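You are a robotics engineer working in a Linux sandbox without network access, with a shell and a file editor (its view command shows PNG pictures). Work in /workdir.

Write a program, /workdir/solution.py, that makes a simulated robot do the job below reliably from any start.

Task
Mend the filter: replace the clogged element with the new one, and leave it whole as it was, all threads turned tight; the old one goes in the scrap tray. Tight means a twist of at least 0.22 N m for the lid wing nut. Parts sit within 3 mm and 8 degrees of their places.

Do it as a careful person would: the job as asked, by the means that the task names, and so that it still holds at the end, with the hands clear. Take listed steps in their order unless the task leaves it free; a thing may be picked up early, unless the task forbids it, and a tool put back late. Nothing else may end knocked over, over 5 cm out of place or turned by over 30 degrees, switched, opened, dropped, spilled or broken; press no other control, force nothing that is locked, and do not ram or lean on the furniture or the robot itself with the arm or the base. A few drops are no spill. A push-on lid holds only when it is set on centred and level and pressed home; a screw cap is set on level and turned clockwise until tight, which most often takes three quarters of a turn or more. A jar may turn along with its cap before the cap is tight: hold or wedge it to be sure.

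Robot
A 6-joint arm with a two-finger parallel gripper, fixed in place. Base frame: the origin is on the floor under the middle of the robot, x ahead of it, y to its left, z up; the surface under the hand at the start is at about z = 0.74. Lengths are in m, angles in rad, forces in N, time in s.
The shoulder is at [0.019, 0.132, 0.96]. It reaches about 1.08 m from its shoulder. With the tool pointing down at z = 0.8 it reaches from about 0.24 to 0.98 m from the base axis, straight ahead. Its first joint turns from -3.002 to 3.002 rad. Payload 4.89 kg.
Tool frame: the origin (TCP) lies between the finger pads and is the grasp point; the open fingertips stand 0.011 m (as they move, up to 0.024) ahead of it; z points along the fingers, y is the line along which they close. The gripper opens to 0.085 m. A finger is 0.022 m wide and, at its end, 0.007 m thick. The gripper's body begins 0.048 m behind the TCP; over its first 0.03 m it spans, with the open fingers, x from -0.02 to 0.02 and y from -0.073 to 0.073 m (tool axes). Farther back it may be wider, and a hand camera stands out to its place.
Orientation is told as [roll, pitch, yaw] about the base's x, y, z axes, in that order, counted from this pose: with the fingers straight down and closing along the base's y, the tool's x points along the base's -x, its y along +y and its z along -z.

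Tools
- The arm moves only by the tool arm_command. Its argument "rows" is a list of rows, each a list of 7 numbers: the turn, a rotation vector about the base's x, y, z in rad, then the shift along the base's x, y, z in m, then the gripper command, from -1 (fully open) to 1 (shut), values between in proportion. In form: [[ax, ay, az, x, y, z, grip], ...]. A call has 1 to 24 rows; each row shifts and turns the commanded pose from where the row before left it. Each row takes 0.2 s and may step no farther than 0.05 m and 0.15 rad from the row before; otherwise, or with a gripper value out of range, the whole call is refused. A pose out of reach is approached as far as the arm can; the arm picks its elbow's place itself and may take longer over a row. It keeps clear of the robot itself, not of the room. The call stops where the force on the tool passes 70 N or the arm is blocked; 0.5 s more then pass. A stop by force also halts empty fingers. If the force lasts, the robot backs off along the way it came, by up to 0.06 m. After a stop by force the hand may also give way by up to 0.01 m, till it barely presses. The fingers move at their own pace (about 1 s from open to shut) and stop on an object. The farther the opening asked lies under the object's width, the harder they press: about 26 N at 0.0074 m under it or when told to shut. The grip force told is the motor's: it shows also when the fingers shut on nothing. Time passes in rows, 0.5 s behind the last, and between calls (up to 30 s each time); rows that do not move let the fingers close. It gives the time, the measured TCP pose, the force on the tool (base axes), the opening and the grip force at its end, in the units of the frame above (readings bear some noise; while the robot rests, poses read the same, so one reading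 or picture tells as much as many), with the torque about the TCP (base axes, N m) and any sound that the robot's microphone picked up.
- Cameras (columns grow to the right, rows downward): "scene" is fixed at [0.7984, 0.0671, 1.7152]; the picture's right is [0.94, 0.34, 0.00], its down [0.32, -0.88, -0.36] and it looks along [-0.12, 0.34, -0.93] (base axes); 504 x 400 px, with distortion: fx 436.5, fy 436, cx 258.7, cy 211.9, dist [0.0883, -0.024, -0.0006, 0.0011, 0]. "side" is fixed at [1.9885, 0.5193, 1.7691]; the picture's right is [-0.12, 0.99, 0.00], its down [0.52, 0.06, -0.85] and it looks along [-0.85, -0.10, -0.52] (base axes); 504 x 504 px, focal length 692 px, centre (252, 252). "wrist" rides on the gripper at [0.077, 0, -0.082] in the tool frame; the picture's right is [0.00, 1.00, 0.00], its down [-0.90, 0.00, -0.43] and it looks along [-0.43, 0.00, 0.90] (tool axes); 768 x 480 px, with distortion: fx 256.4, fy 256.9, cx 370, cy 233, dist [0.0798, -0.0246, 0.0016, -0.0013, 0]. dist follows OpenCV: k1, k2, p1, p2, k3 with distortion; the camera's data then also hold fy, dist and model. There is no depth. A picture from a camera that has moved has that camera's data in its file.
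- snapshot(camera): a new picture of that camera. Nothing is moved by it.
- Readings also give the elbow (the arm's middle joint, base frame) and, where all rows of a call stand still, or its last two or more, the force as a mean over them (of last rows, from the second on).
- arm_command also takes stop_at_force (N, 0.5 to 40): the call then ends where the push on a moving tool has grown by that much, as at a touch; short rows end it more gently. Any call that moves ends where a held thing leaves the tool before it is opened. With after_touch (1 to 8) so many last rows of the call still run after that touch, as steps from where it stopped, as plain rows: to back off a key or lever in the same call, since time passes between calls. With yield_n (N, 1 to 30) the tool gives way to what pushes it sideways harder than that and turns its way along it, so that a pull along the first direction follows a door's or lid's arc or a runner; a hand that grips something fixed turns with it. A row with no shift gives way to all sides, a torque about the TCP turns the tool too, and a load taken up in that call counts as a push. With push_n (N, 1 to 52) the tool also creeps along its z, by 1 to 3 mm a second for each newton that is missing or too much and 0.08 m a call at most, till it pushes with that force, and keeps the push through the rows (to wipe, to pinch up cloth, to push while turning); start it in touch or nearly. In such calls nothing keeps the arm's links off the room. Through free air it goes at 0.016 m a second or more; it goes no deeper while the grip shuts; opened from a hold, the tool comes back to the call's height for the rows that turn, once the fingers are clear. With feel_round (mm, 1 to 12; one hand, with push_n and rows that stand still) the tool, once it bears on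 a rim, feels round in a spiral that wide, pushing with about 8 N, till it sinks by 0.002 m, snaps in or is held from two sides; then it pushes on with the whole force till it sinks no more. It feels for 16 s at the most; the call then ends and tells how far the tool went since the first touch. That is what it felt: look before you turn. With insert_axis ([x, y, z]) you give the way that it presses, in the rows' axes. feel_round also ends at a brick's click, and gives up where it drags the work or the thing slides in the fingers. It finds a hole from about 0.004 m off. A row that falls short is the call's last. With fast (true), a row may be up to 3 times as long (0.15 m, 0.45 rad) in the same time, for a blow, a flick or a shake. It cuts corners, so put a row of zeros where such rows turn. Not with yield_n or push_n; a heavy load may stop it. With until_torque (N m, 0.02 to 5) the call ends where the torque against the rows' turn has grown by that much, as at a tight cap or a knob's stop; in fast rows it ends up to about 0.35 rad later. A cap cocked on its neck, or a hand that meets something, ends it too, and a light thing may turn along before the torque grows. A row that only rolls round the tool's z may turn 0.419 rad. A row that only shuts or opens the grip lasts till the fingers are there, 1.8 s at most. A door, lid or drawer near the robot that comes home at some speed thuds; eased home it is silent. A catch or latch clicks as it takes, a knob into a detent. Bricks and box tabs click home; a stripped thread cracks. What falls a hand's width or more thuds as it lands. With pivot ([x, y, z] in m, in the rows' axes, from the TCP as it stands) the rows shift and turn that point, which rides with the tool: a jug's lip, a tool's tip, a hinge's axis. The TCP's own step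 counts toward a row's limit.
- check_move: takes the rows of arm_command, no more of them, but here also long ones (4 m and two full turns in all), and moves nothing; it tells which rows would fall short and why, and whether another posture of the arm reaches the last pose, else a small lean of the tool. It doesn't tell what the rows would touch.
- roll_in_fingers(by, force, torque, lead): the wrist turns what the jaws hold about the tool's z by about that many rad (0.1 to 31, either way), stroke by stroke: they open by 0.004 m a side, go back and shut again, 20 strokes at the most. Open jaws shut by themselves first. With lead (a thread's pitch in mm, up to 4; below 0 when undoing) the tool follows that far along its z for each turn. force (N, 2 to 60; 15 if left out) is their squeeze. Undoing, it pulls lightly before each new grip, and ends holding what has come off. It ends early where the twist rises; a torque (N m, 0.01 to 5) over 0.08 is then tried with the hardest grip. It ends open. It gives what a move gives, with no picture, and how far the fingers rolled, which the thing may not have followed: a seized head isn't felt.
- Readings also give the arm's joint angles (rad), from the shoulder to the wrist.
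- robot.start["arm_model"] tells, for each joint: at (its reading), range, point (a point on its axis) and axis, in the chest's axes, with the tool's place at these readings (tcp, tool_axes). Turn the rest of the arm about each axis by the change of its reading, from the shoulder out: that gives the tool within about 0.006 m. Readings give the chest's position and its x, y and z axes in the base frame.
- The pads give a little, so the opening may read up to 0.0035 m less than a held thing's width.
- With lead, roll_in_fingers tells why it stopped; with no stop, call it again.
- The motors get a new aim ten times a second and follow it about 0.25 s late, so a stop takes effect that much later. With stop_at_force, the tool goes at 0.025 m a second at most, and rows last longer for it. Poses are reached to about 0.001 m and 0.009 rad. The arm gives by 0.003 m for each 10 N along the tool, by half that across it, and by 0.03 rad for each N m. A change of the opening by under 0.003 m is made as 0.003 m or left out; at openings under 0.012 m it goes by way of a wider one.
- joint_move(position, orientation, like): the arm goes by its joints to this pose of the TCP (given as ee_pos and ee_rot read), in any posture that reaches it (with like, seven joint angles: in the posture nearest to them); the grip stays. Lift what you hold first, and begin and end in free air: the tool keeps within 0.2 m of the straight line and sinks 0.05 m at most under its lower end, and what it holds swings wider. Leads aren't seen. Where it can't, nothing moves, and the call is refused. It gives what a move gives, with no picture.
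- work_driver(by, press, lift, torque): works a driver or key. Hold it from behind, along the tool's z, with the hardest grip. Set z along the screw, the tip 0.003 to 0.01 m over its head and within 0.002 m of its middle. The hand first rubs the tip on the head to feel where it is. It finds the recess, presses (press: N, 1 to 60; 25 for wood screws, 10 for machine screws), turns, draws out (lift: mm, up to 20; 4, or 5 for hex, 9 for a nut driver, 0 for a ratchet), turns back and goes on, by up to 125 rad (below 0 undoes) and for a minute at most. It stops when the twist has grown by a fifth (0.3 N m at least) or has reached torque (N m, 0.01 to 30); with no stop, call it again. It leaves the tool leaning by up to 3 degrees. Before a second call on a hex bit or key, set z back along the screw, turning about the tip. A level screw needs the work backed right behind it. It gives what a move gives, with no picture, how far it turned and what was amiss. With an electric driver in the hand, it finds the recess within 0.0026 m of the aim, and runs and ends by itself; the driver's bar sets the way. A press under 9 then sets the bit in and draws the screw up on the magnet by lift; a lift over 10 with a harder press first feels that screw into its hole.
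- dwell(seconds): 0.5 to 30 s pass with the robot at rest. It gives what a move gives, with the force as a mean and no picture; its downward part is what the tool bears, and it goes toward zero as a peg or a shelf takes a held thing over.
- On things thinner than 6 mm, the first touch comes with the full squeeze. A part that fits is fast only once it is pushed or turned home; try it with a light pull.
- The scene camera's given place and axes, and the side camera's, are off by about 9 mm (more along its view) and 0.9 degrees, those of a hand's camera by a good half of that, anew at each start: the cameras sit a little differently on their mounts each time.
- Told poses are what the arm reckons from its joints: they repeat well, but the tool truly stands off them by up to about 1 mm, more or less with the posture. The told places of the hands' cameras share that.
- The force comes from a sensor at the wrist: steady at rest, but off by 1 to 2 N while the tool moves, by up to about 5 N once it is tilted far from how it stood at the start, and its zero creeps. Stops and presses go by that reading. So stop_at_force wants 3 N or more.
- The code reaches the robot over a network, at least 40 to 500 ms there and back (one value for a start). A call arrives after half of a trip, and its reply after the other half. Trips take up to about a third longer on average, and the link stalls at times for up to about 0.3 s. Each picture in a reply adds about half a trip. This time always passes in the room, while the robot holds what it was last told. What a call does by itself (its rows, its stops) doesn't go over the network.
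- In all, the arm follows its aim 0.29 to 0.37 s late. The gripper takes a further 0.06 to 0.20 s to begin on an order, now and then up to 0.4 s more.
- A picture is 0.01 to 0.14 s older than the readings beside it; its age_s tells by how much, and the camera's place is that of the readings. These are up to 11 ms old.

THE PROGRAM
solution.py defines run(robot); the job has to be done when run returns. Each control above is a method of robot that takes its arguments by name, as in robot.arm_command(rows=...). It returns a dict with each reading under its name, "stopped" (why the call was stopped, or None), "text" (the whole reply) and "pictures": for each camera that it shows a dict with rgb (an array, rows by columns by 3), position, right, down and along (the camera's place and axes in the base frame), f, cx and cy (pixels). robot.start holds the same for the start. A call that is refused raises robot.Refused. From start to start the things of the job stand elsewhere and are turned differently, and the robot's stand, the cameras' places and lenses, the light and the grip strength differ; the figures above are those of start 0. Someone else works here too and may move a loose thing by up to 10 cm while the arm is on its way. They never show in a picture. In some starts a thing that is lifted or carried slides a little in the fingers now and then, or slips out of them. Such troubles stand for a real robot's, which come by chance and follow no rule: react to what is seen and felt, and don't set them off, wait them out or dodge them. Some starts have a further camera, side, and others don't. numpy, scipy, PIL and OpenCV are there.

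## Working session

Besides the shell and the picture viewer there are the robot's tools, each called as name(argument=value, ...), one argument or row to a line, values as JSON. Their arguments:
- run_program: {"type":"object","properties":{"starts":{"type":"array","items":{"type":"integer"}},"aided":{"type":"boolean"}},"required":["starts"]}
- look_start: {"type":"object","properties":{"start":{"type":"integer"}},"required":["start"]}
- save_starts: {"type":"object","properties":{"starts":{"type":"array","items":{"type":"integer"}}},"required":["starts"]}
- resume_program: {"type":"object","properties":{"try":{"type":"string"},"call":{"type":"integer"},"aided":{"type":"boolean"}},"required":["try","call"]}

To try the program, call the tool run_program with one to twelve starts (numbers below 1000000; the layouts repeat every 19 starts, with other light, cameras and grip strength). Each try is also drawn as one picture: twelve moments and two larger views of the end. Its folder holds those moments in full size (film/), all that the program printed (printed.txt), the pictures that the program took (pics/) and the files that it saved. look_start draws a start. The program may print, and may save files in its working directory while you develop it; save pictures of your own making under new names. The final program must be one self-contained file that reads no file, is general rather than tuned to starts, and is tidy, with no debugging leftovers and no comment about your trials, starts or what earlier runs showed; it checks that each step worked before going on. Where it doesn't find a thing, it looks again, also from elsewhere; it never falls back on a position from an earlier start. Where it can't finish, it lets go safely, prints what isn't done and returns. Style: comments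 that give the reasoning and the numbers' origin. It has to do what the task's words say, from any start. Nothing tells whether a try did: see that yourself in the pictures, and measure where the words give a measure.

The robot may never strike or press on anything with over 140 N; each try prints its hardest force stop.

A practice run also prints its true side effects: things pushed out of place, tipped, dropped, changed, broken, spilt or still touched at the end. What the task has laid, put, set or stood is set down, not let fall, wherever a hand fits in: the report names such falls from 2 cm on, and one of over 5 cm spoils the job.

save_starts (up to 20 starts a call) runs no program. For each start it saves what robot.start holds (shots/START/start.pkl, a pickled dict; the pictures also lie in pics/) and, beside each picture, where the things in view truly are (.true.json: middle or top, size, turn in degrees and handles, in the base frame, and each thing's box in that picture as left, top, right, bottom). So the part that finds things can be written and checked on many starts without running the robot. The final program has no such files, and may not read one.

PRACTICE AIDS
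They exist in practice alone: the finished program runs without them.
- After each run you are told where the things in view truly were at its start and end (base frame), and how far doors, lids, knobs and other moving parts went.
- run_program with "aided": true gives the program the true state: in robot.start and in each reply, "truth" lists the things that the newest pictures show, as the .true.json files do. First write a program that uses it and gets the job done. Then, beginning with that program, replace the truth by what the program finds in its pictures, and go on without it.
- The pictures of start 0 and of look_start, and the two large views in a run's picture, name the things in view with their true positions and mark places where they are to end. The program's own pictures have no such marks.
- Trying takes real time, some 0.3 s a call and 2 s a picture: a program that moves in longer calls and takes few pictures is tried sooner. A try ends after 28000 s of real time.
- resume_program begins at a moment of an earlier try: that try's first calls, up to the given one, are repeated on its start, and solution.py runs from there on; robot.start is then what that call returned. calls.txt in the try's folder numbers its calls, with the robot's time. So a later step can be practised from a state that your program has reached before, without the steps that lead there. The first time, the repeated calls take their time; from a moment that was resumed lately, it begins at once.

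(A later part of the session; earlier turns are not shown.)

```bash
cd /workdir && cat src/a_geometry.py src/b_shapes.py src/c_views.py
```

```text
import itertools
from typing import NamedTuple

import cv2
import numpy as np
from scipy import ndimage
from scipy.optimize import least_squares
from scipy.spatial.transform import Rotation

PI = np.pi
MM = 0.001
X, Y, Z = np.eye(3)


# ----------------------------------------------------------------------------- geometry

def pose(at=(0, 0, 0), turn=(0, 0, 0)):
    """A 4x4 pose from a position and a rotation vector."""
    T = np.eye(4)
    T[:3, :3], T[:3, 3] = Rotation.from_rotvec(turn).as_matrix(), at
    return T


def carry(T, points):
    return np.asarray(points) @ T[:3, :3].T + T[:3, 3]


def inverse(T):
    return np.linalg.inv(T)


def shifted(T, by):
    return pose(by) @ T


def turned(T, turn, about=None):
    """T turned by a rotation vector of the base frame about a point (its own origin if none)."""
    about = T[:3, 3] if about is None else np.asarray(about)
    return pose(about, turn) @ pose(-about) @ T


def turn_between(A, B):
    return Rotation.from_matrix(B[:3, :3] @ A[:3, :3].T).as_rotvec()


def heading(v):
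    return np.arctan2(v[1], v[0])


def wrap(angle, period=2 * PI):
    return (angle + period / 2) % period - period / 2


def length(v):
    return np.linalg.norm(v, axis=-1)


def unit(v):
    return v / (length(v)[..., None] + 1e-12)


class Solid(NamedTuple):
    """A box, or a cylinder about its own z. Everything in the room is built of these."""
    frame: np.ndarray
    half: np.ndarray
    round: bool
    paint: str
    sharp: bool     # whether its edges are true enough to be measured in pictures


def box(x, y, z, paint='', sharp=True, turn=(0, 0, 0)):
    """A box from its (low, high) ranges in mm."""
    low, high = np.array([x, y, z], float).T * MM
    return Solid(pose((low + high) / 2, turn), abs(high - low) / 2, False, paint, sharp)


def cylinder(radius, z, paint='', sharp=True, x=0, y=0):
    """An upright cylinder from its radius and its (low, high) range in mm."""
    return box((x - radius, x + radius), (y - radius, y + radius), z, paint, sharp)._replace(round=True)


def placed(T, solids):
    return [s._replace(frame=T @ s.frame) for s in solids]


def cast(solids, origin, rays):
    """For each unit ray from origin: how far it runs to the first solid, and which one (-1: none)."""
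    depth, index = np.full(len(rays), np.inf), np.full(len(rays), -1)
    for i, s in enumerate(solids):
        middle = s.frame[:3, 3] - origin
        gap = middle @ middle - s.half @ s.half
        some = np.flatnonzero(rays @ middle >= np.sqrt(gap)) if gap > 0 else np.arange(len(rays))
        o, d = -middle @ s.frame[:3, :3], rays[some] @ s.frame[:3, :3] + 1e-12
        a, b = (-s.half - o) / d, (s.half - o) / d
        near, far = np.minimum(a, b).max(1), np.maximum(a, b).min(1)
        if s.round:
            a, b = d[:, 0] ** 2 + d[:, 1] ** 2, d[:, :2] @ o[:2]
            root = np.sqrt(np.maximum(b * b - a * (o[:2] @ o[:2] - s.half[0] ** 2), 0))
            near, far = np.maximum(near, (-b - root) / a), np.minimum(far, (root - b) / a)
        hit = (near < far) & (near > 0) & (near < depth[some])
        depth[some[hit]], index[some[hit]] = near[hit], i
    return depth, index


def distance(solids, points):
    """Each point's distance from the nearest solid, below 0 inside it."""
    best = np.full(np.shape(points)[:-1], 1.0)
    for s in solids:
        q = (points - s.frame[:3, 3]) @ s.frame[:3, :3]
        if s.round:
            q = np.stack([np.hypot(q[..., 0], q[..., 1]), q[..., 2]], -1)
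        q = abs(q) - s.half[-q.shape[-1]:]
        best = np.minimum(best, length(np.maximum(q, 0)) + np.minimum(q.max(-1), 0))
    return best


def edges(solid, step, eye=None):
    """Points along a solid's edges and their tangents; with eye, a cylinder's two outlines too."""
    def along(half):
        n = max(1, round(2 * half / step))
        return ((np.arange(n) + 0.5) / n * 2 - 1)[:, None] * half

    h, points, tangents = solid.half, [], []
    if solid.round:
        a = along(PI * h[0]) / h[0]
        for side in (1, -1) if h[2] > 0.3 * MM else (1,):
            points.append(h[0] * (np.cos(a) * X + np.sin(a) * Y) + side * h[2] * Z)
            tangents.append(np.cos(a) * Y - np.sin(a) * X)
        o = np.zeros(3) if eye is None else carry(inverse(solid.frame), eye)
        if length(o[:2]) > h[0] and h[2] > step:
            for a in heading(o) + np.array([1, -1]) * np.arccos(h[0] / length(o[:2])):
                points.append(h[0] * (np.cos(a) * X + np.sin(a) * Y) + along(h[2]) * Z)
                tangents.append(np.broadcast_to(Z, points[-1].shape))
    else:
        for (u, v, w), i, j in itertools.product([(X, Y, Z), (Y, Z, X), (Z, X, Y)], (1, -1), (1, -1)):
            points.append(along(h @ u) * u + h * (i * v + j * w))
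            tangents.append(np.broadcast_to(u, points[-1].shape))
    return carry(solid.frame, np.vstack(points)), np.vstack(tangents) @ solid.frame[:3, :3].T


def skin(solids, step):
    """Points all over the solids' surfaces, at most step apart, for reckoning clearance."""
    points = []
    for s in solids:
        grid = [np.linspace(-1, 1, int(np.ceil(2 * h / step)) + 1) for h in s.half]
        q = np.array(list(itertools.product(*grid)))
        q = q[abs(q).max(1) == 1]
        if s.round:
            q[:, :2] = unit(q[:, :2]) * abs(q[:, :2]).max(1, keepdims=True)
        points.append(carry(s.frame, q * s.half))
    return np.vstack(points)


# ----------------------------------------------------------------------------- shapes

BOTH = (1, -1)
HOUSING = [
    box((-65.3, 65.3), (-45.5, 45.5), (0.5, 8), 'green'),                       # plate
    cylinder(33, (8, 100), 'green'),                                            # bowl
    cylinder(27.3, (100, 100.1), 'any'),                                        # its mouth
    box((-12, 12), (-53, 53), (28, 52), 'any', False),                          # ports
    *[box((32 * i, 69 * i), (-10.9, 10.9), (91, 99), 'green') for i in BOTH],   # ears
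    *[cylinder(4, (100, 150.3), 'any', x=58 * i) for i in BOTH]]                # studs
LID = [
    cylinder(34, (1.2, 33), 'green'),
    cylinder(30.5, (33, 38.1), 'green', False),
    cylinder(31, (38.1, 38.3), 'green'),
    cylinder(20, (38, 43), 'green', False),
    cylinder(13, (46, 56), 'any'),                                              # breather cap
    *[cylinder(10.9, (2, 35.5), 'green', x=58 * i) for i in BOTH],              # bosses
    *[cylinder(5.3, (36, 36.1), 'any', x=58 * i) for i in BOTH],                # their holes
    *[box((33 * i, 49 * i), (-4, 4), (2, 32), 'green') for i in BOTH]]          # webs
NUT = [
    cylinder(8, (0, 10.2), 'steel'),
    cylinder(4.5, (10.2, 10.3), 'any'),
    *[box((7 * i, 15 * i), (-1.8, 1.8), (3, 14), 'steel', False) for i in BOTH],
    *[box((13 * i, 19.5 * i), (-1.8, 1.8), (12, 21), 'steel') for i in BOTH]]
SPRING = [cylinder(10.4, (0, 12.7), 'steel'), cylinder(8.4, (12.7, 12.8), 'any')]


def element(pleats, caps):
    return [cylinder(24.6, (94.5, 108), caps), cylinder(6.3, (108, 111.6), caps),
            cylinder(24.2, (3.5, 94.5), pleats), cylinder(24.4, (0, 3.5), caps)]


TRAY = [box((-75, 75), (-65, 65), (0, 4), 'red', False),
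        *[box((72 * i, 75 * i), (-65, 65), (0, 35), 'red') for i in BOTH],
        *[box((-75, 75), (62 * i, 65 * i), (0, 35), 'red') for i in BOTH]]


def tip_reach(width):
    return np.interp(width, (0, 0.02, 0.05, 0.07, 0.085), (0.024, 0.0235, 0.020, 0.016, 0.011))


def fingers(width):
    """The fingers at an opening, in the tool's frame."""
    w, tip = width / 2 / MM, tip_reach(width) / MM
    return [s for i in BOTH for s in (box((-11, 11), (w * i, (w + 7) * i), (tip - 38, tip)),
                                      box((-8, 8), ((w + 7) * i, (w + 14) * i), (tip - 38, tip - 6)))]


def knuckles(width):
    """The links behind the fingers, and the gripper's body."""
    w, tip = width / 2 / MM, tip_reach(width) / MM
    links = [s for i in BOTH for s in (box((-14, 14), ((w + 2) * i, (w + 26) * i), (tip - 55, tip - 36)),
                                       box((-20, 20), (min(w, 12) * i, (w * 0.4 + 56) * i), (-90, tip - 55)))]
    return links + [box((-22, 22), (-40, 40), (-80, -48)), cylinder(40, (-150, -72))]


WRIST = [box((38, 100), (-30, 30), (-118, -76)), box((-55, -38), (-20, 20), (-150, -95))]   # camera, cable box
BENCH_HEIGHT = 0.74


# ----------------------------------------------------------------------------- pictures

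class View:
    """One picture with its camera. mount is the camera's offset from where it is told to be."""

    def __init__(self, picture, mount=None, hand=()):
        self.rgb = np.asarray(picture['rgb'])[..., :3]
        self.size = np.array(self.rgb.shape[1::-1])
        axes = np.array([picture[k] for k in ('right', 'down', 'along')]).T
        self.told = pose(picture['position'], Rotation.from_matrix(axes).as_rotvec())
        self.mount = np.eye(4) if mount is None else mount
        self.hand = list(hand)
        self.focal = np.array([picture['f'], picture.get('fy', picture['f'])])
        # The told centre counts from the picture's corner, array indices from the first pixel's middle.
        self.centre = np.array([picture['cx'], picture['cy']]) - 0.5
        self.dist = np.array(picture.get('dist', np.zeros(5)), float)

    @property
    def frame(self):
        return self.told @ self.mount

    @property
    def eye(self):
        return self.frame[:3, 3]

    def project(self, points):
        """Pixel positions; points behind or far beside the camera land well outside the picture."""
        q = carry(inverse(self.frame), points)
        x, y = np.moveaxis(q[..., :2] / np.maximum(q[..., 2:], 1e-6), -1, 0)
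        k1, k2, p1, p2, k3 = self.dist
        r2 = np.minimum(x * x + y * y, 3.2)     # the lens polynomial folds back beyond the corners
        radial = 1 + r2 * (k1 + r2 * (k2 + r2 * k3))
        bent = np.stack([x * radial + 2 * p1 * x * y + p2 * (r2 + 2 * x * x),
                         y * radial + 2 * p2 * x * y + p1 * (r2 + 2 * y * y)], -1)
        uv = np.clip(bent * self.focal + self.centre, -5000, 5000)
        return np.where((q[..., 2:] > 0.01) & (x * x + y * y < 9)[..., None], uv, -5000)

    def bearings(self, uv):
        """Unit rays through pixels, in the camera's own axes."""
        bent = ((uv - self.centre) / self.focal).reshape(-1, 1, 2)
        flat = cv2.undistortPoints(bent, np.eye(3), self.dist).reshape(-1, 2)
        return unit(np.c_[flat, np.ones(len(flat))])

    def rays(self, uv):
        return self.bearings(uv) @ self.frame[:3, :3].T

    def inside(self, uv, margin=0):
        return ((uv >= margin) & (uv <= self.size - 1 - margin)).all(-1)

    def sees(self, points, solids=(), margin=0):
        """Which points are in the picture and hidden neither by the hand nor by the solids."""
        reach = points - self.eye
        depth, _ = cast(self.hand + list(solids), self.eye, unit(reach))
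        return self.inside(self.project(points), margin) & (depth > length(reach) - 1.0 * MM)


def sample(image, uv):
    """The image's values at an array of pixel positions, rows by columns by 2."""
    return cv2.remap(image, uv.astype(np.float32), None, cv2.INTER_LINEAR, borderMode=cv2.BORDER_REPLICATE)


def calibrate(views):
    """Finds the wrist camera's true place on the hand, and a cloud of points on the things in view.

    The told place is off by some 5 mm and half a degree, and the nuts need better than 1 mm. The
    arm's poses are exact, so the true place is the one with which the two rays to each feature
    seen in two pictures meet.
    """
    sift = cv2.SIFT_create(contrastThreshold=0.015, enable_precise_upscale=True)
    features = []
    for view in views:
        keys, codes = sift.detectAndCompute(cv2.cvtColor(view.rgb, cv2.COLOR_RGB2GRAY), None)
        small = [i for i, k in enumerate(keys) if k.size < 12]      # large blobs have no exact middle
        features.append((view.bearings(np.array([keys[i].pt for i in small])), codes[small]))
    pairs = [(i, j, features[i][0][a.queryIdx], features[j][0][a.trainIdx])
             for i, j in itertools.combinations(range(len(views)), 2)
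             for a, b in cv2.BFMatcher().knnMatch(features[i][1], features[j][1], k=2)
             if a.distance < 0.75 * b.distance]
    i, j, first, second = map(np.array, zip(*pairs))
    told = np.array([view.told for view in views])

    def meet(x):
        frames = told @ pose(x[:3], x[3:])
        a, b = (np.einsum('nij,nj->ni', frames[k, :3, :3], d) for k, d in ((i, first), (j, second)))
        base, normal = frames[j, :3, 3] - frames[i, :3, 3], np.cross(a, b)
        sine = length(normal) + 1e-9
        s, t = ((np.cross(base, d) * normal).sum(1) / sine ** 2 for d in (b, a))
        miss = (base * normal).sum(1) / sine / (np.hypot(s, t) + 1e-9) * views[0].focal[0]
        sound = (np.minimum(s, t) > 0.05) & (s < 2) & (sine > 0.05)
        return miss, frames[i, :3, 3] + a * s[:, None], sound, sine

    # Features on the fingers stay at the same pixel; they and plain mismatches are left out.
    x = np.zeros(6)
    miss, _, sound, _ = meet(x)
    keep = sound & (abs(miss) < 12) & (length(first - second) > 0.02)
    for scale in (3, 1, 0.4):
        x = least_squares(lambda x: meet(x)[0][keep], x, loss='cauchy', f_scale=scale, x_scale=0.01).x
    miss, points, _, sine = meet(x)
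    return pose(x[:3], x[3:]), points[keep & (abs(miss) < 0.5) & (sine > 0.15)]
```

```bash
cd /workdir && cat src/d_fit.py src/e_paint.py src/f_search.py
```

```text
def contrast_image(view):
    """Brightness and two colour differences, scaled so that exposure doesn't matter."""
    rgb = cv2.GaussianBlur(view.rgb.astype(np.float32), (0, 0), 0.6)
    mix = np.array([[0.3, 0.5, 0.2], [1, -1, 0], [0.4, 0.4, -0.8]], np.float32)
    return rgb @ mix.T / np.float32(np.median(rgb) + 20)


def edge_profiles(view, solids, others, reach):
    """For the solids' visible edge points: how strong an edge the picture has at each offset across.

    Gives the points, each one's change of offset (px) for a metre's motion, the offsets and strengths.
    """
    scale = length(solids[0].frame[:3, 3] - view.eye) / view.focal[0]
    found = [edges(s, 3 * scale, view.eye) for s in solids if s.sharp]
    points, tangents = (np.vstack(x) for x in zip(*found))
    seen = view.sees(points, list(solids) + list(others), margin=3)
    points, tangents = points[seen], tangents[seen]
    offsets = np.arange(-reach, reach + 0.1, 0.5)
    if not len(points):
        return points, points, offsets, np.zeros((0, len(offsets)))
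    uv = view.project(points)
    motion = np.stack([(view.project(points + 1e-4 * axis) - uv) / 1e-4 for axis in (X, Y, Z)], -1)
    along = unit(np.einsum('nij,nj->ni', motion, tangents))
    across = along[:, ::-1] * (1, -1)
    if not hasattr(view, 'contrast'):
        view.contrast = contrast_image(view)
    line = uv[:, None] + across[:, None] * np.arange(-reach - 0.5, reach + 0.6, 0.5)[:, None]
    values = sum(sample(view.contrast, line + k * along[:, None]) for k in (-1.2, 0, 1.2)) / 3
    return points, np.einsum('ni,nij->nj', across, motion), offsets, length(values[:, 2:] - values[:, :-2])


def fit_edges(shape, T, views, others, slack, axes=np.eye(3), reach=6):
    """Moves a shape from the pose T till its edges lie on those in the pictures.

    slack is how far it may be off: three shifts (m) and three turns (rad), along the given axes.
    Gives the pose and the share of its visible edges that the pictures bear out.
    """
    slack, origin, total = np.array(slack, float), T[:3, 3], np.zeros(6)
    for spreads in ((reach / 2, reach / 3), (reach / 4, 1.2), (1.0, 0.7)):
        rows, peaks, places = [], [], []
        for view in views:
            points, push, offsets, strength = edge_profiles(view, placed(T, shape), others, reach)
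            rows.append(np.c_[push @ axes, np.cross(points - origin, push) @ axes])
            # Each ridge of a profile is a candidate, placed by a parabola through its three samples.
            left, middle, right = strength[:, :-2], strength[:, 1:-1], strength[:, 2:]
            ridge = (middle > left) & (middle >= right)
            peaks.append(ridge * middle ** 2 / (middle ** 2 + EDGE_STEP ** 2))
            places.append(offsets[1:-1] + ridge * 0.25 * (right - left) / (abs(2 * middle - left - right) + 1e-9))
        J, peaks, places = np.vstack(rows), np.vstack(peaks), np.vstack(places)
        if len(J) < 10:
            return T, 0.0
        step = np.zeros(6)
        for spread in np.repeat(spreads, 4):
            weight = peaks * np.exp(-0.5 * ((places - (J @ step)[:, None]) / spread) ** 2)
            support = weight.max(1)
            weight /= weight.sum(1, keepdims=True) + 0.3
            # Neighbouring points share their errors, so about eight count as one.
            trust = weight.sum(1) / (8 * spread ** 2)
            pull = (weight * places).sum(1) / (8 * spread ** 2)
            step = np.linalg.solve(J.T * trust @ J + np.diag(slack ** -2), J.T @ pull - total / slack ** 2)
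        total += step
        T = shifted(turned(T, axes @ step[3:], origin), axes @ step[:3])
        origin = origin + axes @ step[:3]
    return T, float(support.mean())


EDGE_STEP = 0.06


def ramp(x, low, high):
    return np.clip((x - low) / (high - low), 0, 1)


def paint_maps(view):
    """How much each pixel looks like each paint, from 0 to 1.

    Colours are log ratios counted from the brown of bench and floor, which takes out the light's
    colour and strength. From there green lies at a = -0.4, red at a = +0.55, yellow at b = -0.75,
    bare steel at a = -0.17, b = +0.17, and the clogged pleats at a quarter of the brightness.
    """
    if not hasattr(view, 'paints'):
        r, g, b = np.moveaxis(np.log(cv2.GaussianBlur(view.rgb.astype(np.float32), (0, 0), 0.8) + 6), -1, 0)
        a, b, light = r - g, b - g, (r + g + b) / 3
        brown = (abs(a - 0.2) < 0.15) & (abs(b + 0.25) < 0.2) & (light > np.median(light) - 0.5)
        a, b, light = (x - np.median(x[brown] if brown.any() else x) for x in (a, b, light))
        green = ramp(-a, 0.15, 0.28) * ramp(-a - b, 0.12, 0.25)
        view.paints = {
            'green': green,
            'red': ramp(a + b, 0.25, 0.45) * ramp(light, -1.5, -1.1),
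            'yellow': ramp(-b, 0.25, 0.45) * (1 - green),
            'steel': ramp(b - a, 0.10, 0.25) * ramp(b, 0.04, 0.12) * (1 - green),
            'dark': ramp(-light, 0.7, 1.05) * (1 - green),
            'glare': ramp(view.rgb.min(-1).astype(np.float32), 225, 245)}
    return view.paints


def plane_grid(centre, radius, cell, z):
    steps = np.arange(-radius, radius + cell / 2, cell)
    x, y = np.meshgrid(centre[0] + steps, centre[1] + steps)
    return np.stack([x, y, np.full_like(x, z)], -1)


def seen_cells(view, grid, solids=()):
    return view.sees(grid.reshape(-1, 3), solids, margin=4).reshape(grid.shape[:2])


class Bench:
    """A map of the bench top: how far each place is from the edge, and from things or glare.

    The floor beside the bench has the same colour, so colour only tells where nothing stands. That
    a cell is on the bench at all is told by its grain looking the same from several places.
    """
    CELL, RADIUS = 2.5 * MM, 0.5

    def __init__(self, views, centre, z):
        self.z, self.grid = z, plane_grid(centre, self.RADIUS, self.CELL, z)
        grains, plain, glare = [], False, 0
        for view in views:
            uv, seen = view.project(self.grid), seen_cells(view, self.grid)
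            brown = seen & (sample(sum(paint_maps(view).values()), uv) < 0.5)
            light = sample(np.log(cv2.GaussianBlur(view.rgb.mean(-1, dtype=np.float32), (0, 0), 0.7) + 6), uv)
            grain = ndimage.gaussian_filter(light, 0.6) - ndimage.gaussian_filter(light, 1.5)
            # Only the sign counts, so that one strong edge can't outvote the grain.
            grains.append(np.sign(grain) * ndimage.binary_erosion(brown, iterations=2))
            plain, glare = plain | brown, glare + seen * sample(paint_maps(view)['glare'], uv)
        power = sum(g * g for g in grains)
        alike, most = (ndimage.gaussian_filter(x ** 2 - power, 6) for x in (sum(grains), sum(map(abs, grains))))
        alike /= most + 2
        patches, _ = ndimage.label(ndimage.binary_opening(plain & (alike > 0.13), iterations=5))
        largest = patches == np.bincount(patches[patches > 0], minlength=2).argmax()
        top = np.zeros(plain.shape, np.uint8)
        if largest.any():
            cv2.fillConvexPoly(top, cv2.convexHull(np.argwhere(largest)[:, ::-1].astype(np.int32)), 1)
        # The smoothing lets the bench seem up to 15 mm larger than it is.
        self.inland = ndimage.distance_transform_edt(np.pad(top, 1))[1:-1, 1:-1] * self.CELL - 15 * MM
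        taken = ndimage.binary_opening(~plain | (alike < 0.06) | (glare > 0.3 * len(views)))
        self.room = ndimage.distance_transform_edt(~taken) * self.CELL

    def at(self, layer, points):
        cells = (np.asarray(points)[..., 1::-1] - self.grid[0, 0, 1::-1]) / self.CELL
        return ndimage.map_coordinates(layer, cells.reshape(-1, 2).T, order=1).reshape(cells.shape[:-1])


def find_leaflet(cloud, centre, z):
    """The leaflet, which leans on its stand behind the filter, as solids; none if there isn't one.

    Its print gives most of the cloud's points above the bench, all in one steep plane. The sheet is
    A3 (420 by 297 mm); where its ends weren't seen, it is taken to reach as far as it could.
    """
    points = cloud[(cloud[:, 2] > z + 0.02) & (length(cloud - centre) < 0.65)]
    on = np.zeros(len(points), bool)
    for trio in np.random.default_rng(0).integers(max(len(points), 1), size=(400 * (len(points) > 30), 3)):
        a, b, c = points[trio]
        normal = unit(np.cross(b - a, c - a))
        near = abs((points - a) @ normal) < 3 * MM
        if 0.1 < abs(normal[2]) < 0.8 and near.sum() > on.sum():
            on = near
    if on.sum() < 30:
        return []
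    middle = points[on].mean(0)
    normal = np.linalg.svd(points[on] - middle, full_matrices=False)[2][2]
    normal *= np.sign(normal[2])
    right = unit(np.cross(Z, normal))
    up = np.cross(normal, right)
    sheet = pose(middle - up * (middle[2] - z) / up[2])
    sheet[:3, :3] = np.c_[right, up, normal]
    low, high = np.percentile((points[on] - middle) @ right, (1, 99)) / MM
    span = (min(low - 15, high - 410), max(high + 15, low + 410))
    foot = pose(sheet[:3, 3], heading(right) * Z)
    return (placed(sheet, [box(span, (0, 300), (-12, 0), sharp=False)])
            + placed(foot, [box(span, (0, 195), (0, 20), sharp=False), box(span, (120, 195), (0, 220), sharp=False)]))


# ----------------------------------------------------------------------------- finding things

class Hold(NamedTuple):
    """A way to take a part: the pads close across its axis."""
    width: float
    height: float       # where on the axis
    depth: float        # how far the fingertips reach past that point
    spin: float = 0     # the hand's yaw in the part's frame; at 0 it closes along the part's y


class Kind(NamedTuple):
    """A kind of part. Its origin is the middle of its underside, z its axis."""
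    name: str
    shape: list
    height: float
    radius: float       # half its greatest width
    period: float       # it looks the same after this turn about its axis; 0 if it is round
    side: float = 0     # the height of its axis when it lies on its side; 0 if it can't
    draw: float = 0     # how far it has to be lifted to be out of its seat
    play: float = 0     # how far it can be off its seat's middle
    holds: tuple = ()   # the first is the one it is fitted with

    def middle(self, T):
        return carry(T, Z * self.height / 2)

    def levelled(self, T, like):
        """The pose T, but with the height and tilt of the pose like."""
        middle = self.middle(like)
        return shifted(turned(like, Z * turn_between(like, T)[2], middle), (self.middle(T) - middle) * (1, 1, 0))

    def spins(self):
        """Turns from which to begin a fit, since one that begins 4 mm off at the rim may stick."""
        return np.array([0, 1, -1]) * 4.5 * MM / self.radius if self.period else [0]

    def rests(self):
        """Its poses at rest, in a frame on the support under its middle."""
        poses = [pose(turn=a * Z) for a in np.arange(0, self.period or 0.1, PI / 12)]
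        if self.side:
            lying = pose(self.side * Z, PI / 2 * X) @ pose(-self.height / 2 * Z)
            poses += [pose(turn=a * Z) @ lying for a in np.arange(0, 2 * PI, PI / 12)]
        return poses


def pixel_grid(low, high, stride):
    return np.stack(np.meshgrid(*(np.arange(a, b, stride) for a, b in zip(low, high))), -1).astype(float)


def clue_maps(view, shape, others):
    """The picture's maps of a shape's paints, less what the hand and known things account for."""
    paints = {s.paint for s in shape} - {'any'}
    known = view.hand + list(others)
    uv = pixel_grid((0.5, 0.5), view.size, 2)
    _, index = cast(known, view.eye, view.rays(uv.reshape(-1, 2)))
    alike = np.array([s.paint in paints | {'any', ''} for s in known] + [False])[index].reshape(uv.shape[:2])
    free = ~cv2.resize(ndimage.binary_dilation(alike).astype(np.uint8), tuple(view.size)).astype(bool)
    return {paint: paint_maps(view)[paint] * free for paint in paints}, free


def match(view, clues, solids, play=0):
    """How well the solids' paints agree with the picture, at the best shift of up to play metres.

    The score is the mean of the right paint inside their outline, less that in a band around it.
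    Gives the score and the pixel shift.
    """
    corners = view.project(skin(solids, 1.0))
    extent = np.ptp(corners, axis=0).max()
    if extent > 900 or not view.inside(corners.mean(0)):
        return -1, np.zeros(2)
    stride = max(1.0, extent / 50)
    band = max(2, round(0.1 * extent / stride))
    low, high = corners.min(0) - band * stride, corners.max(0) + band * stride
    uv = pixel_grid(low, high, stride)
    index = cast(solids + view.hand, view.eye, view.rays(uv.reshape(-1, 2)))[1].reshape(uv.shape[:2])
    painted = np.array([s.paint for s in solids] + ['any'] * (len(view.hand) + 1))[index]
    around = ndimage.binary_dilation((index >= 0) & (index < len(solids)), iterations=band) & (index < 0)
    cells = int(play * view.focal[0] / length(solids[0].frame[:3, 3] - view.eye) / stride)
    wide = uv[0, 0] + stride * (pixel_grid((0, 0), np.add(uv.shape[1::-1], 2 * cells), 1) - cells)
    score = 0
    for paint, clue in clues.items():
        weights = (painted == paint) / ((painted != 'any').sum() + 1) - around / (around.sum() + 1)
        seen = sample(clue, wide) * view.inside(wide)
        score = score + cv2.matchTemplate(seen.astype(np.float32), weights.astype(np.float32), cv2.TM_CCORR)
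    _, best, _, at = cv2.minMaxLoc(score)
    return best, (np.array(at) - cells) * stride


RESTING = (10 * MM, 10 * MM, 0.3 * MM, 0.002, 0.002, 0.3)      # the slack of a part that stands on something
ALL_SPINS = np.arange(0, PI, PI / 12)


def blobs(views, clues, paint, size, centre, radius, z):
    """The middles of the clearest spots of a paint, about size in radius, on the level z."""
    cell = max(size / 6, 2 * MM)
    grid = plane_grid(centre, radius + size, cell, z)
    sums, counts = 0, 0.5
    for view, (maps, free) in zip(views, clues):
        uv = view.project(grid)
        seen = view.inside(uv) * sample(free.astype(np.float32), uv)
        sums, counts = sums + seen * sample(maps[paint], uv), counts + seen
    spot = np.subtract(*(ndimage.gaussian_filter(sums / counts, s * size / cell) for s in (0.4, 1.1)))
    peaks = (spot == ndimage.maximum_filter(spot, int(size / cell) | 1)) & (spot > 0.02)
    peaks &= length(grid[..., :2] - centre[:2]) < radius
    return grid[peaks][np.argsort(-spot[peaks])[:6]]


def search(kind, views, others, centre, radius, z):
    """Poses in which the pictures show a part resting at the height z near centre, the best first.

    Each comes with its colour score and the share of its edges that are borne out.
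    """
    size = max(kind.radius, kind.height / 2)
    clues = [clue_maps(view, kind.shape, others) for view in views]
    seeds = []
    for paint in sorted(clues[0][0]):
        level = max((s for s in kind.shape if s.paint == paint), key=lambda s: s.half.prod()).frame[2, 3]
        for seed in blobs(views, clues, paint, kind.radius, centre, radius, z + level):
            if all(length((seed - other)[:2]) > kind.radius for other, _ in seeds):
                seeds.append((seed, paint))
    guesses = []
    for seed, paint in seeds:
        # The picture that shows the spot most plainly proposes the pose.
        patch = plane_grid(seed, kind.radius / 2, kind.radius / 8, seed[2])
        plain = [(view.inside(view.project(patch)) * sample(maps[paint], view.project(patch))).mean()
                 * view.inside(view.project(seed), 40) / length(view.eye - seed) ** 0.5
                 for view, (maps, _) in zip(views, clues)]
        view, maps, tries = views[np.argmax(plain)], clues[np.argmax(plain)][0], []
        for rest in kind.rests():
            T = pose((*seed[:2], z)) @ rest
            score, shift = match(view, maps, placed(T, kind.shape), size)
            middle = kind.middle(T)
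            ray = view.rays(view.project(middle) + shift)[0]
            tries.append((score, shifted(T, view.eye + ray * (middle[2] - view.eye[2]) / ray[2] - middle)))
        tries.sort(key=lambda t: -t[0])
        guesses += [t for t in tries if upright(t[1])][:1] + [t for t in tries if not upright(t[1])][:2]

    def judge(T):
        good = [k for k, view in enumerate(views) if view.sees(kind.middle(T)[None], others, 10)[0]]
        scores = [match(views[k], clues[k][0], placed(T, kind.shape), size / 8)[0] for k in good]
        return sum(scores) / max(len(good), 1), [views[k] for k in good]

    found = []
    for T in sorted((T for score, T in guesses if score > 0.1), key=lambda T: -judge(T)[0])[:5]:
        if judge(T)[1]:
            fitted, support = fit_edges(kind.shape, T, judge(T)[1], others, RESTING)
            found.append((kind.levelled(fitted, T), judge(fitted)[0], support))
    return sorted(found, key=lambda f: -f[1] - f[2])


def upright(T):
    return T[2, 2] > np.cos(0.3)


def stack(*layers):
    return [s for T, shape in layers for s in placed(T, shape)]


# Seats, in the housing's frame; the spring's is in the element's.
STUDS = [pose((58 * MM * i, 0, 136 * MM)) for i in BOTH]
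LID_SEAT, ELEMENT_SEAT, SPRING_SEAT = pose(100 * MM * Z), pose(12 * MM * Z), pose(108 * MM * Z)
TRAY_FLOOR = pose(4 * MM * Z)

# The holds keep the fingertips 1.5 mm or more above what the part stands on, or above the bowl's rim.
# A wing nut is held by its hub with the wings between the pads; lying on its side, by the wings' tips.
KINDS = dict(
    closed=Kind('filter', HOUSING + placed(LID_SEAT, LID), 158 * MM, 70 * MM, PI),
    housing=Kind('housing', HOUSING, 150 * MM, 70 * MM, PI),
    tray=Kind('scrap tray', TRAY, 35 * MM, 75 * MM, PI),
    lid=Kind('lid', LID, 58 * MM, 69 * MM, PI, 0, 51 * MM, 1 * MM, (Hold(68 * MM, 22 * MM, 12.4 * MM),)),
    nut=Kind('wing nut', NUT, 21 * MM, 20 * MM, PI, 8.3 * MM, 15 * MM, 0.05 * MM,
             (Hold(16.5 * MM, 10 * MM, 8 * MM), Hold(39 * MM, 16 * MM, 7 * MM, PI / 2))),
    spring=Kind('spring', SPRING, 13 * MM, 10.5 * MM, 0, 10.5 * MM, 4 * MM, 2 * MM,
                (Hold(21 * MM, 10 * MM, 8.3 * MM),)),
    old=Kind('clogged element', element('dark', 'any'), 112 * MM, 24.6 * MM, 0, 24.6 * MM, 88 * MM, 2 * MM,
             (Hold(49.3 * MM, 102 * MM, 10 * MM),)))
KINDS['new'] = KINDS['old']._replace(name='new element', shape=element('yellow', 'steel'))
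```

```bash
cd /workdir && cat src/g_arm.py src/h_scene.py
```

```text
# ----------------------------------------------------------------------------- the arm

DOWN = pose(turn=PI * Y)    # the tool's axes with the fingers straight down, at yaw 0
STILL = np.zeros(6)
BRISK, GUARDED, CREEP = 35 * MM, 20 * MM, 2 * MM    # steps of a row: in free air, near things, at a touch


class Setback(Exception):
    """An attempt has failed. After a fresh look it can be made again."""


class Unfinished(Exception):
    """The job can't go on."""


def tool_pose(at, yaw, lean=(0, 0, 0)):
    return pose(at, lean) @ pose(turn=yaw * Z) @ DOWN


def lean_and_yaw(T):
    lean = unit(np.cross(-Z, T[:3, 2])) * np.arccos(np.clip(-T[2, 2], -1, 1))
    return lean, heading((pose(turn=-lean) @ T @ DOWN)[:3, 0])


def line(A, B, pace, roll=0.0):
    """Tool poses from A to B, one for each row. Of the ways round it takes the one nearest to roll."""
    (lean_a, yaw_a), (lean_b, yaw_b) = lean_and_yaw(A), lean_and_yaw(B)
    shift, lean, roll = B[:3, 3] - A[:3, 3], lean_b - lean_a, roll + wrap(yaw_b - yaw_a - roll)
    rows = int(max(length(shift) / pace, (abs(roll) + length(lean)) / 0.14)) + 1    # a row may turn 0.15 rad
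    return [tool_pose(A[:3, 3] + t * shift, yaw_a + t * roll, lean_a + t * lean) for t in np.linspace(0, 1, rows + 1)]


class Linkage:
    """The arm's six joints, to tell beforehand what it can reach and where its links will be."""

    def __init__(self, start):
        model, chest = start['arm_model'], pose(start['chest position'])
        chest[:3, :3] = np.transpose(start['chest axes'])
        self.real = [i for i, (low, high) in enumerate(model['range']) if high > low]
        self.home, self.range = np.array(model['at'])[self.real], np.array(model['range'])[self.real]
        self.points = carry(chest, model['point'])[self.real]
        self.axes = unit(np.array(model['axis'])[self.real] @ chest[:3, :3].T)
        self.tool = chest @ pose(model['tcp'], Rotation.from_matrix(np.transpose(model['tool_axes'])).as_rotvec())
        # Rows of spheres stand for the links. The upper arm's housings are 0.12 m thick, the other
        # links 0.09 m; 0.01 m more allows for the model's own error.
        shoulder, elbow, wrist, middle, last = self.points[1:]
        upper = elbow + self.axes[1] * ((shoulder - elbow) @ self.axes[1])
        centre = middle + self.axes[4] * ((last - middle) @ self.axes[4])
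        links = [(1, shoulder, upper, 0.07), (2, elbow, wrist, 0.055), (3, wrist, middle, 0.055),
                 (4, middle, centre, 0.055), (5, centre, last, 0.055)]
        self.links = [(joint, np.linspace(a, b, 12), radius) for joint, a, b, radius in links]

    def motions(self, joints):
        """For each posture and each joint, how the link behind it has moved since the start."""
        T, motions = np.eye(4), []
        for point, axis, turn in zip(self.points, self.axes, (joints - self.home).T):
            step = np.tile(np.eye(4), (len(joints), 1, 1))
            step[:, :3, :3] = Rotation.from_rotvec(np.outer(turn, axis)).as_matrix()
            step[:, :3, 3] = point - step[:, :3, :3] @ point
            T = T @ step
            motions.append(T)
        return np.stack(motions, 1)

    def spheres(self, joints):
        motions = self.motions(joints)
        return np.vstack([np.c_[carry(m[joint], points), np.full(len(points), radius)]
                          for m in motions for joint, points, radius in self.links])

    def solve(self, goals, joints=None, spare=0.12):
        """The joints for each tool pose, and whether it is reached with spare rad left at each joint.

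        Without joints to begin from, the posture is that of the start, swung round to the goal.
        """
        goals, free = np.array(goals), joints is None
        if free:
            joints = np.tile(self.home, (len(goals), 1))
            swing = wrap(heading((goals[:, :3, 3] - self.points[0]).T) - heading(self.tool[:3, 3] - self.points[0]))
            joints[:, 0] += swing
            joints[:, 5] += swing + lean_and_yaw(self.tool)[1] - np.array([lean_and_yaw(T)[1] for T in goals])
        for _ in range(14):
            motions = self.motions(joints)
            tool = motions[:, -1] @ self.tool
            axes, points = (np.einsum('njab,jb->nja', motions[..., :3, :3], v) for v in (self.axes, self.points))
            J = np.concatenate([np.cross(axes, tool[:, None, :3, 3] - points - motions[..., :3, 3]), axes], -1)
            turn = Rotation.from_matrix(goals[:, :3, :3] @ tool[:, :3, :3].transpose(0, 2, 1)).as_rotvec()
            miss = np.c_[goals[:, :3, 3] - tool[:, :3, 3], turn]
            step = np.linalg.solve(J @ J.transpose(0, 2, 1) + 1e-4 * np.eye(6), J @ miss[..., None])[..., 0]
            joints = joints + step / np.maximum(1, abs(step).max(1, keepdims=True) / 0.4)
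        if free:
            joints[:, 5] = wrap(joints[:, 5])
        inside = ((joints > self.range[:, 0] + spare) & (joints < self.range[:, 1] - spare)).all(1)
        # With the elbow or the wrist nearly straight, the arm follows its aim badly.
        bent = (joints[:, 2] > 3 * spare) & (np.sin(joints[:, 4]) > 3 * spare)
        return joints, (length(miss) < 1 * MM) & inside & bent


class Arm:
    """The robot's controls. Each move is reckoned from the measured pose, so errors don't add up."""

    def __init__(self, robot):
        self.robot, self.reading, self.linkage = robot, robot.start, Linkage(robot.start)
        self.opening = self.width       # the opening asked for, 0 to squeeze
        self.held_width = 0
        self.mount = np.eye(4)

    @property
    def T(self):
        return pose(self.reading['ee_pos'], Rotation.from_euler('xyz', self.reading['ee_rot']).as_rotvec()) @ DOWN

    @property
    def joints(self):
        return np.array(self.reading['joint angles'])[self.linkage.real]

    @property
    def width(self):
        return self.reading['width']

    @property
    def lift_force(self):
        return self.reading['contact_force'][2]

    @property
    def twist(self):
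        """The torque with which a held thing resists a clockwise turn."""
        return self.reading['moment'][2]

    def view(self, picture, mount=None):
        return View(picture, mount, placed(self.T, fingers(self.width) + knuckles(self.width)))

    def look(self):
        return self.view(self.robot.snapshot(camera='wrist')['pictures']['wrist'], self.mount)

    def send(self, steps, **options):
        """Runs rows of a turn and a shift each. Tells whether the stop set by the options ended them."""
        grip = np.clip(1 - 2 * self.opening / 0.085, -1, 1)
        for first in range(0, len(steps), 24):
            rows = [np.append(step, grip).tolist() for step in steps[first:first + 24]]
            self.reading = self.robot.arm_command(rows=rows, **options)
            stopped = self.reading['stopped']
            if self.held_width and (self.width < 0.7 * self.held_width or 'left the tool' in (stopped or '')):
                self.held_width = 0
                raise Setback('a part slipped out of the fingers')
            if stopped and not options:
                raise Setback('the arm was stopped: ' + stopped)
            if stopped:
                return True
        return False

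    def follow(self, poses, **options):
        """The last row stands still, so that the reading and a picture find the arm at rest."""
        steps = [np.r_[turn_between(A, B), B[:3, 3] - A[:3, 3]] for A, B in zip(poses, poses[1:])]
        stopped = self.send(steps + [STILL], **options)
        if not stopped and length(self.T[:3, 3] - poses[-1][:3, 3]) > 10 * MM:
            raise Setback('the arm fell short of a pose')
        return stopped

    def go(self, T, pace=BRISK):
        self.follow(line(self.T, T, pace))

    def ease(self, T, force, creep=0.0):
        """Goes to T unless it touches something first, and tells whether it did.

        The last creep metres go at 10 mm/s: the arm stops 0.3 s late, and each mm of that adds 2.5 N.
        """
        way = self.T[:3, 3] - T[:3, 3]
        near = shifted(T, unit(way) * min(creep, length(way)))
        return self.follow(line(self.T, near, GUARDED) + line(near, T, CREEP)[1:], stop_at_force=force)

    def shift(self, by):
        """A small step from the present aim, which keeps whatever strain there is."""
        self.send([np.r_[0, 0, 0, by], STILL, STILL])

    def roll(self, by, pace=0.4, **options):
        """Turns about the vertical, anticlockwise as seen from above, as far as the last joint can.

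        Beyond that the other joints would try to make up the turn, and drag the work along.
        """
        by = np.clip(by, *(self.joints[5] - self.linkage.range[5, ::-1] + (0.1, -0.1)))
        rows = int(np.ceil(abs(by) / pace))
        return self.send([np.r_[Z * by / max(rows, 1), 0, 0, 0]] * rows, **options)

    def grip(self, opening):
        self.opening, self.held_width = opening, 0
        self.send([STILL])


# ----------------------------------------------------------------------------- what is where

class Part:
    """A thing of the job. If it is on another part or in the hand, it moves with that."""

    def __init__(self, kind):
        self.kind, self.on, self.local = kind, None, np.eye(4)

    def put(self, T, on=None):
        self.on, self.local = on, T if on is None else inverse(on.T) @ T

    @property
    def T(self):
        return self.local if self.on is None else self.on.T @ self.local

    @property
    def middle(self):
        return self.kind.middle(self.T)


def spheres_of(solids, step, radius):
    points = skin(solids, step)
    return np.c_[points, np.full(len(points), radius)]


def moved_spheres(poses, spheres):
    return np.vstack([np.c_[carry(T, spheres[:, :3]), spheres[:, 3]] for T in poses])


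def hand_spheres(width):
    """The hand's surface: the fingers finely, the rest coarsely and with 4 mm to spare."""
    return np.vstack([spheres_of(fingers(width), 6 * MM, 0), spheres_of(knuckles(width) + WRIST, 16 * MM, 4 * MM)])


def gaps(solids, spheres, limit=0.04):
    """Each solid's distance from the nearest of the spheres (x, y, z, radius), up to the limit."""
    found = []
    for s in solids:
        reach = abs(s.frame[:3, :3]) @ s.half + limit
        near = spheres[spheres[:, 2] - spheres[:, 3] < s.frame[2, 3] + reach[2]]
        near = near[(abs(near[:, :3] - s.frame[:3, 3]) < reach + near[:, 3:]).all(1)]
        found.append((distance([s], near[:, :3]) - near[:, 3]).min(initial=limit))
    return np.array(found + [limit])


def crowding(solids, spheres):
    """0 if the spheres have 15 mm of room all round, more as they have less, endless if they touch."""
    room = gaps(solids, spheres)
    return np.inf if room.min() < 0.5 * MM else (np.maximum(1 - room / (15 * MM), 0) ** 2).sum()


class Scene:
    """What is known of the bench and the things on it. A part that is held or lost isn't listed."""

    def __init__(self):
        self.z, self.parts, self.leaflet = BENCH_HEIGHT, [], []

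    def add(self, part, T, on=None):
        self.drop(part)
        self.parts.append(part)
        part.put(T, on)

    def drop(self, part):
        self.parts = [other for other in self.parts if other is not part]

    def solids(self, without=None):
        kept = [part for part in self.parts if part is not without]
        return self.leaflet + [s for part in kept if part.on is None or part.on in kept
                               for s in placed(part.T, part.kind.shape)]

    def whole(self, part):
        """The part's kind, with what sits on it. That has play of its own, so its edges don't count."""
        paints = {s.paint for s in part.kind.shape}
        riders = [s._replace(sharp=False, paint=s.paint if s.paint in paints else 'any')
                  for other in self.parts if other.on is part for s in placed(other.local, other.kind.shape)]
        return part.kind._replace(shape=part.kind.shape + riders)

    def colour(self, part, T, view):
        shape = self.whole(part).shape
        return match(view, clue_maps(view, shape, self.solids(part))[0], placed(T, shape), 2 * MM)[0]

    def measure(self, part, views, spins=None):
        """The part's pose as the pictures show it, a few mm from where it is thought to be, and how surely.

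        A part that is there has a third or more of its edges borne out, bare bench a quarter at most.
        Its colour has to agree too, except in a seat, where too little of it may show.
        """
        shape, others = self.whole(part).shape, self.solids(part)
        slack = (part.kind.play,) * 2 + RESTING[2:] if part.on else RESTING
        fits = [fit_edges(shape, turned(part.T, spin * Z, part.middle), views, others, slack)
                for spin in (part.kind.spins() if spins is None else spins)]
        T, support = fit_edges(shape, max(fits, key=lambda fit: fit[1])[0], views, others, slack)
        there = support > 0.3 and (part.on is not None or support + self.colour(part, T, views[-1]) > 0.65)
        return part.kind.levelled(T, part.T), support * there

    def track(self, part, views, spins=None):
        """Whether the pictures show the part where it is thought to be; if so, its pose is set right."""
        T, sureness = self.measure(part, views, spins)
        if sureness:
            part.put(T, part.on)
        return sureness > 0

    def candidates(self, part, views, places):
        """Likely poses of a part, the best first. places are (centre, radius, height) to look in."""
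        kind, others = self.whole(part), self.solids(part)
        found = [(colour + support, T) for place in places
                 for T, colour, support in search(kind, views, others, *place)
                 if colour + support > 0.8 and distance(others, skin(placed(T, kind.shape), 0.01)).min() > -3 * MM]
        poses = [T for _, T in sorted(found, key=lambda f: -f[0])]
        # Of the two ways round that look alike, the one it had before keeps its riders where they are.
        return [T @ pose(turn=kind.period * Z) if upright(T) and T[:3, 0] @ part.T[:3, 0] < 0 else T for T in poses]
```

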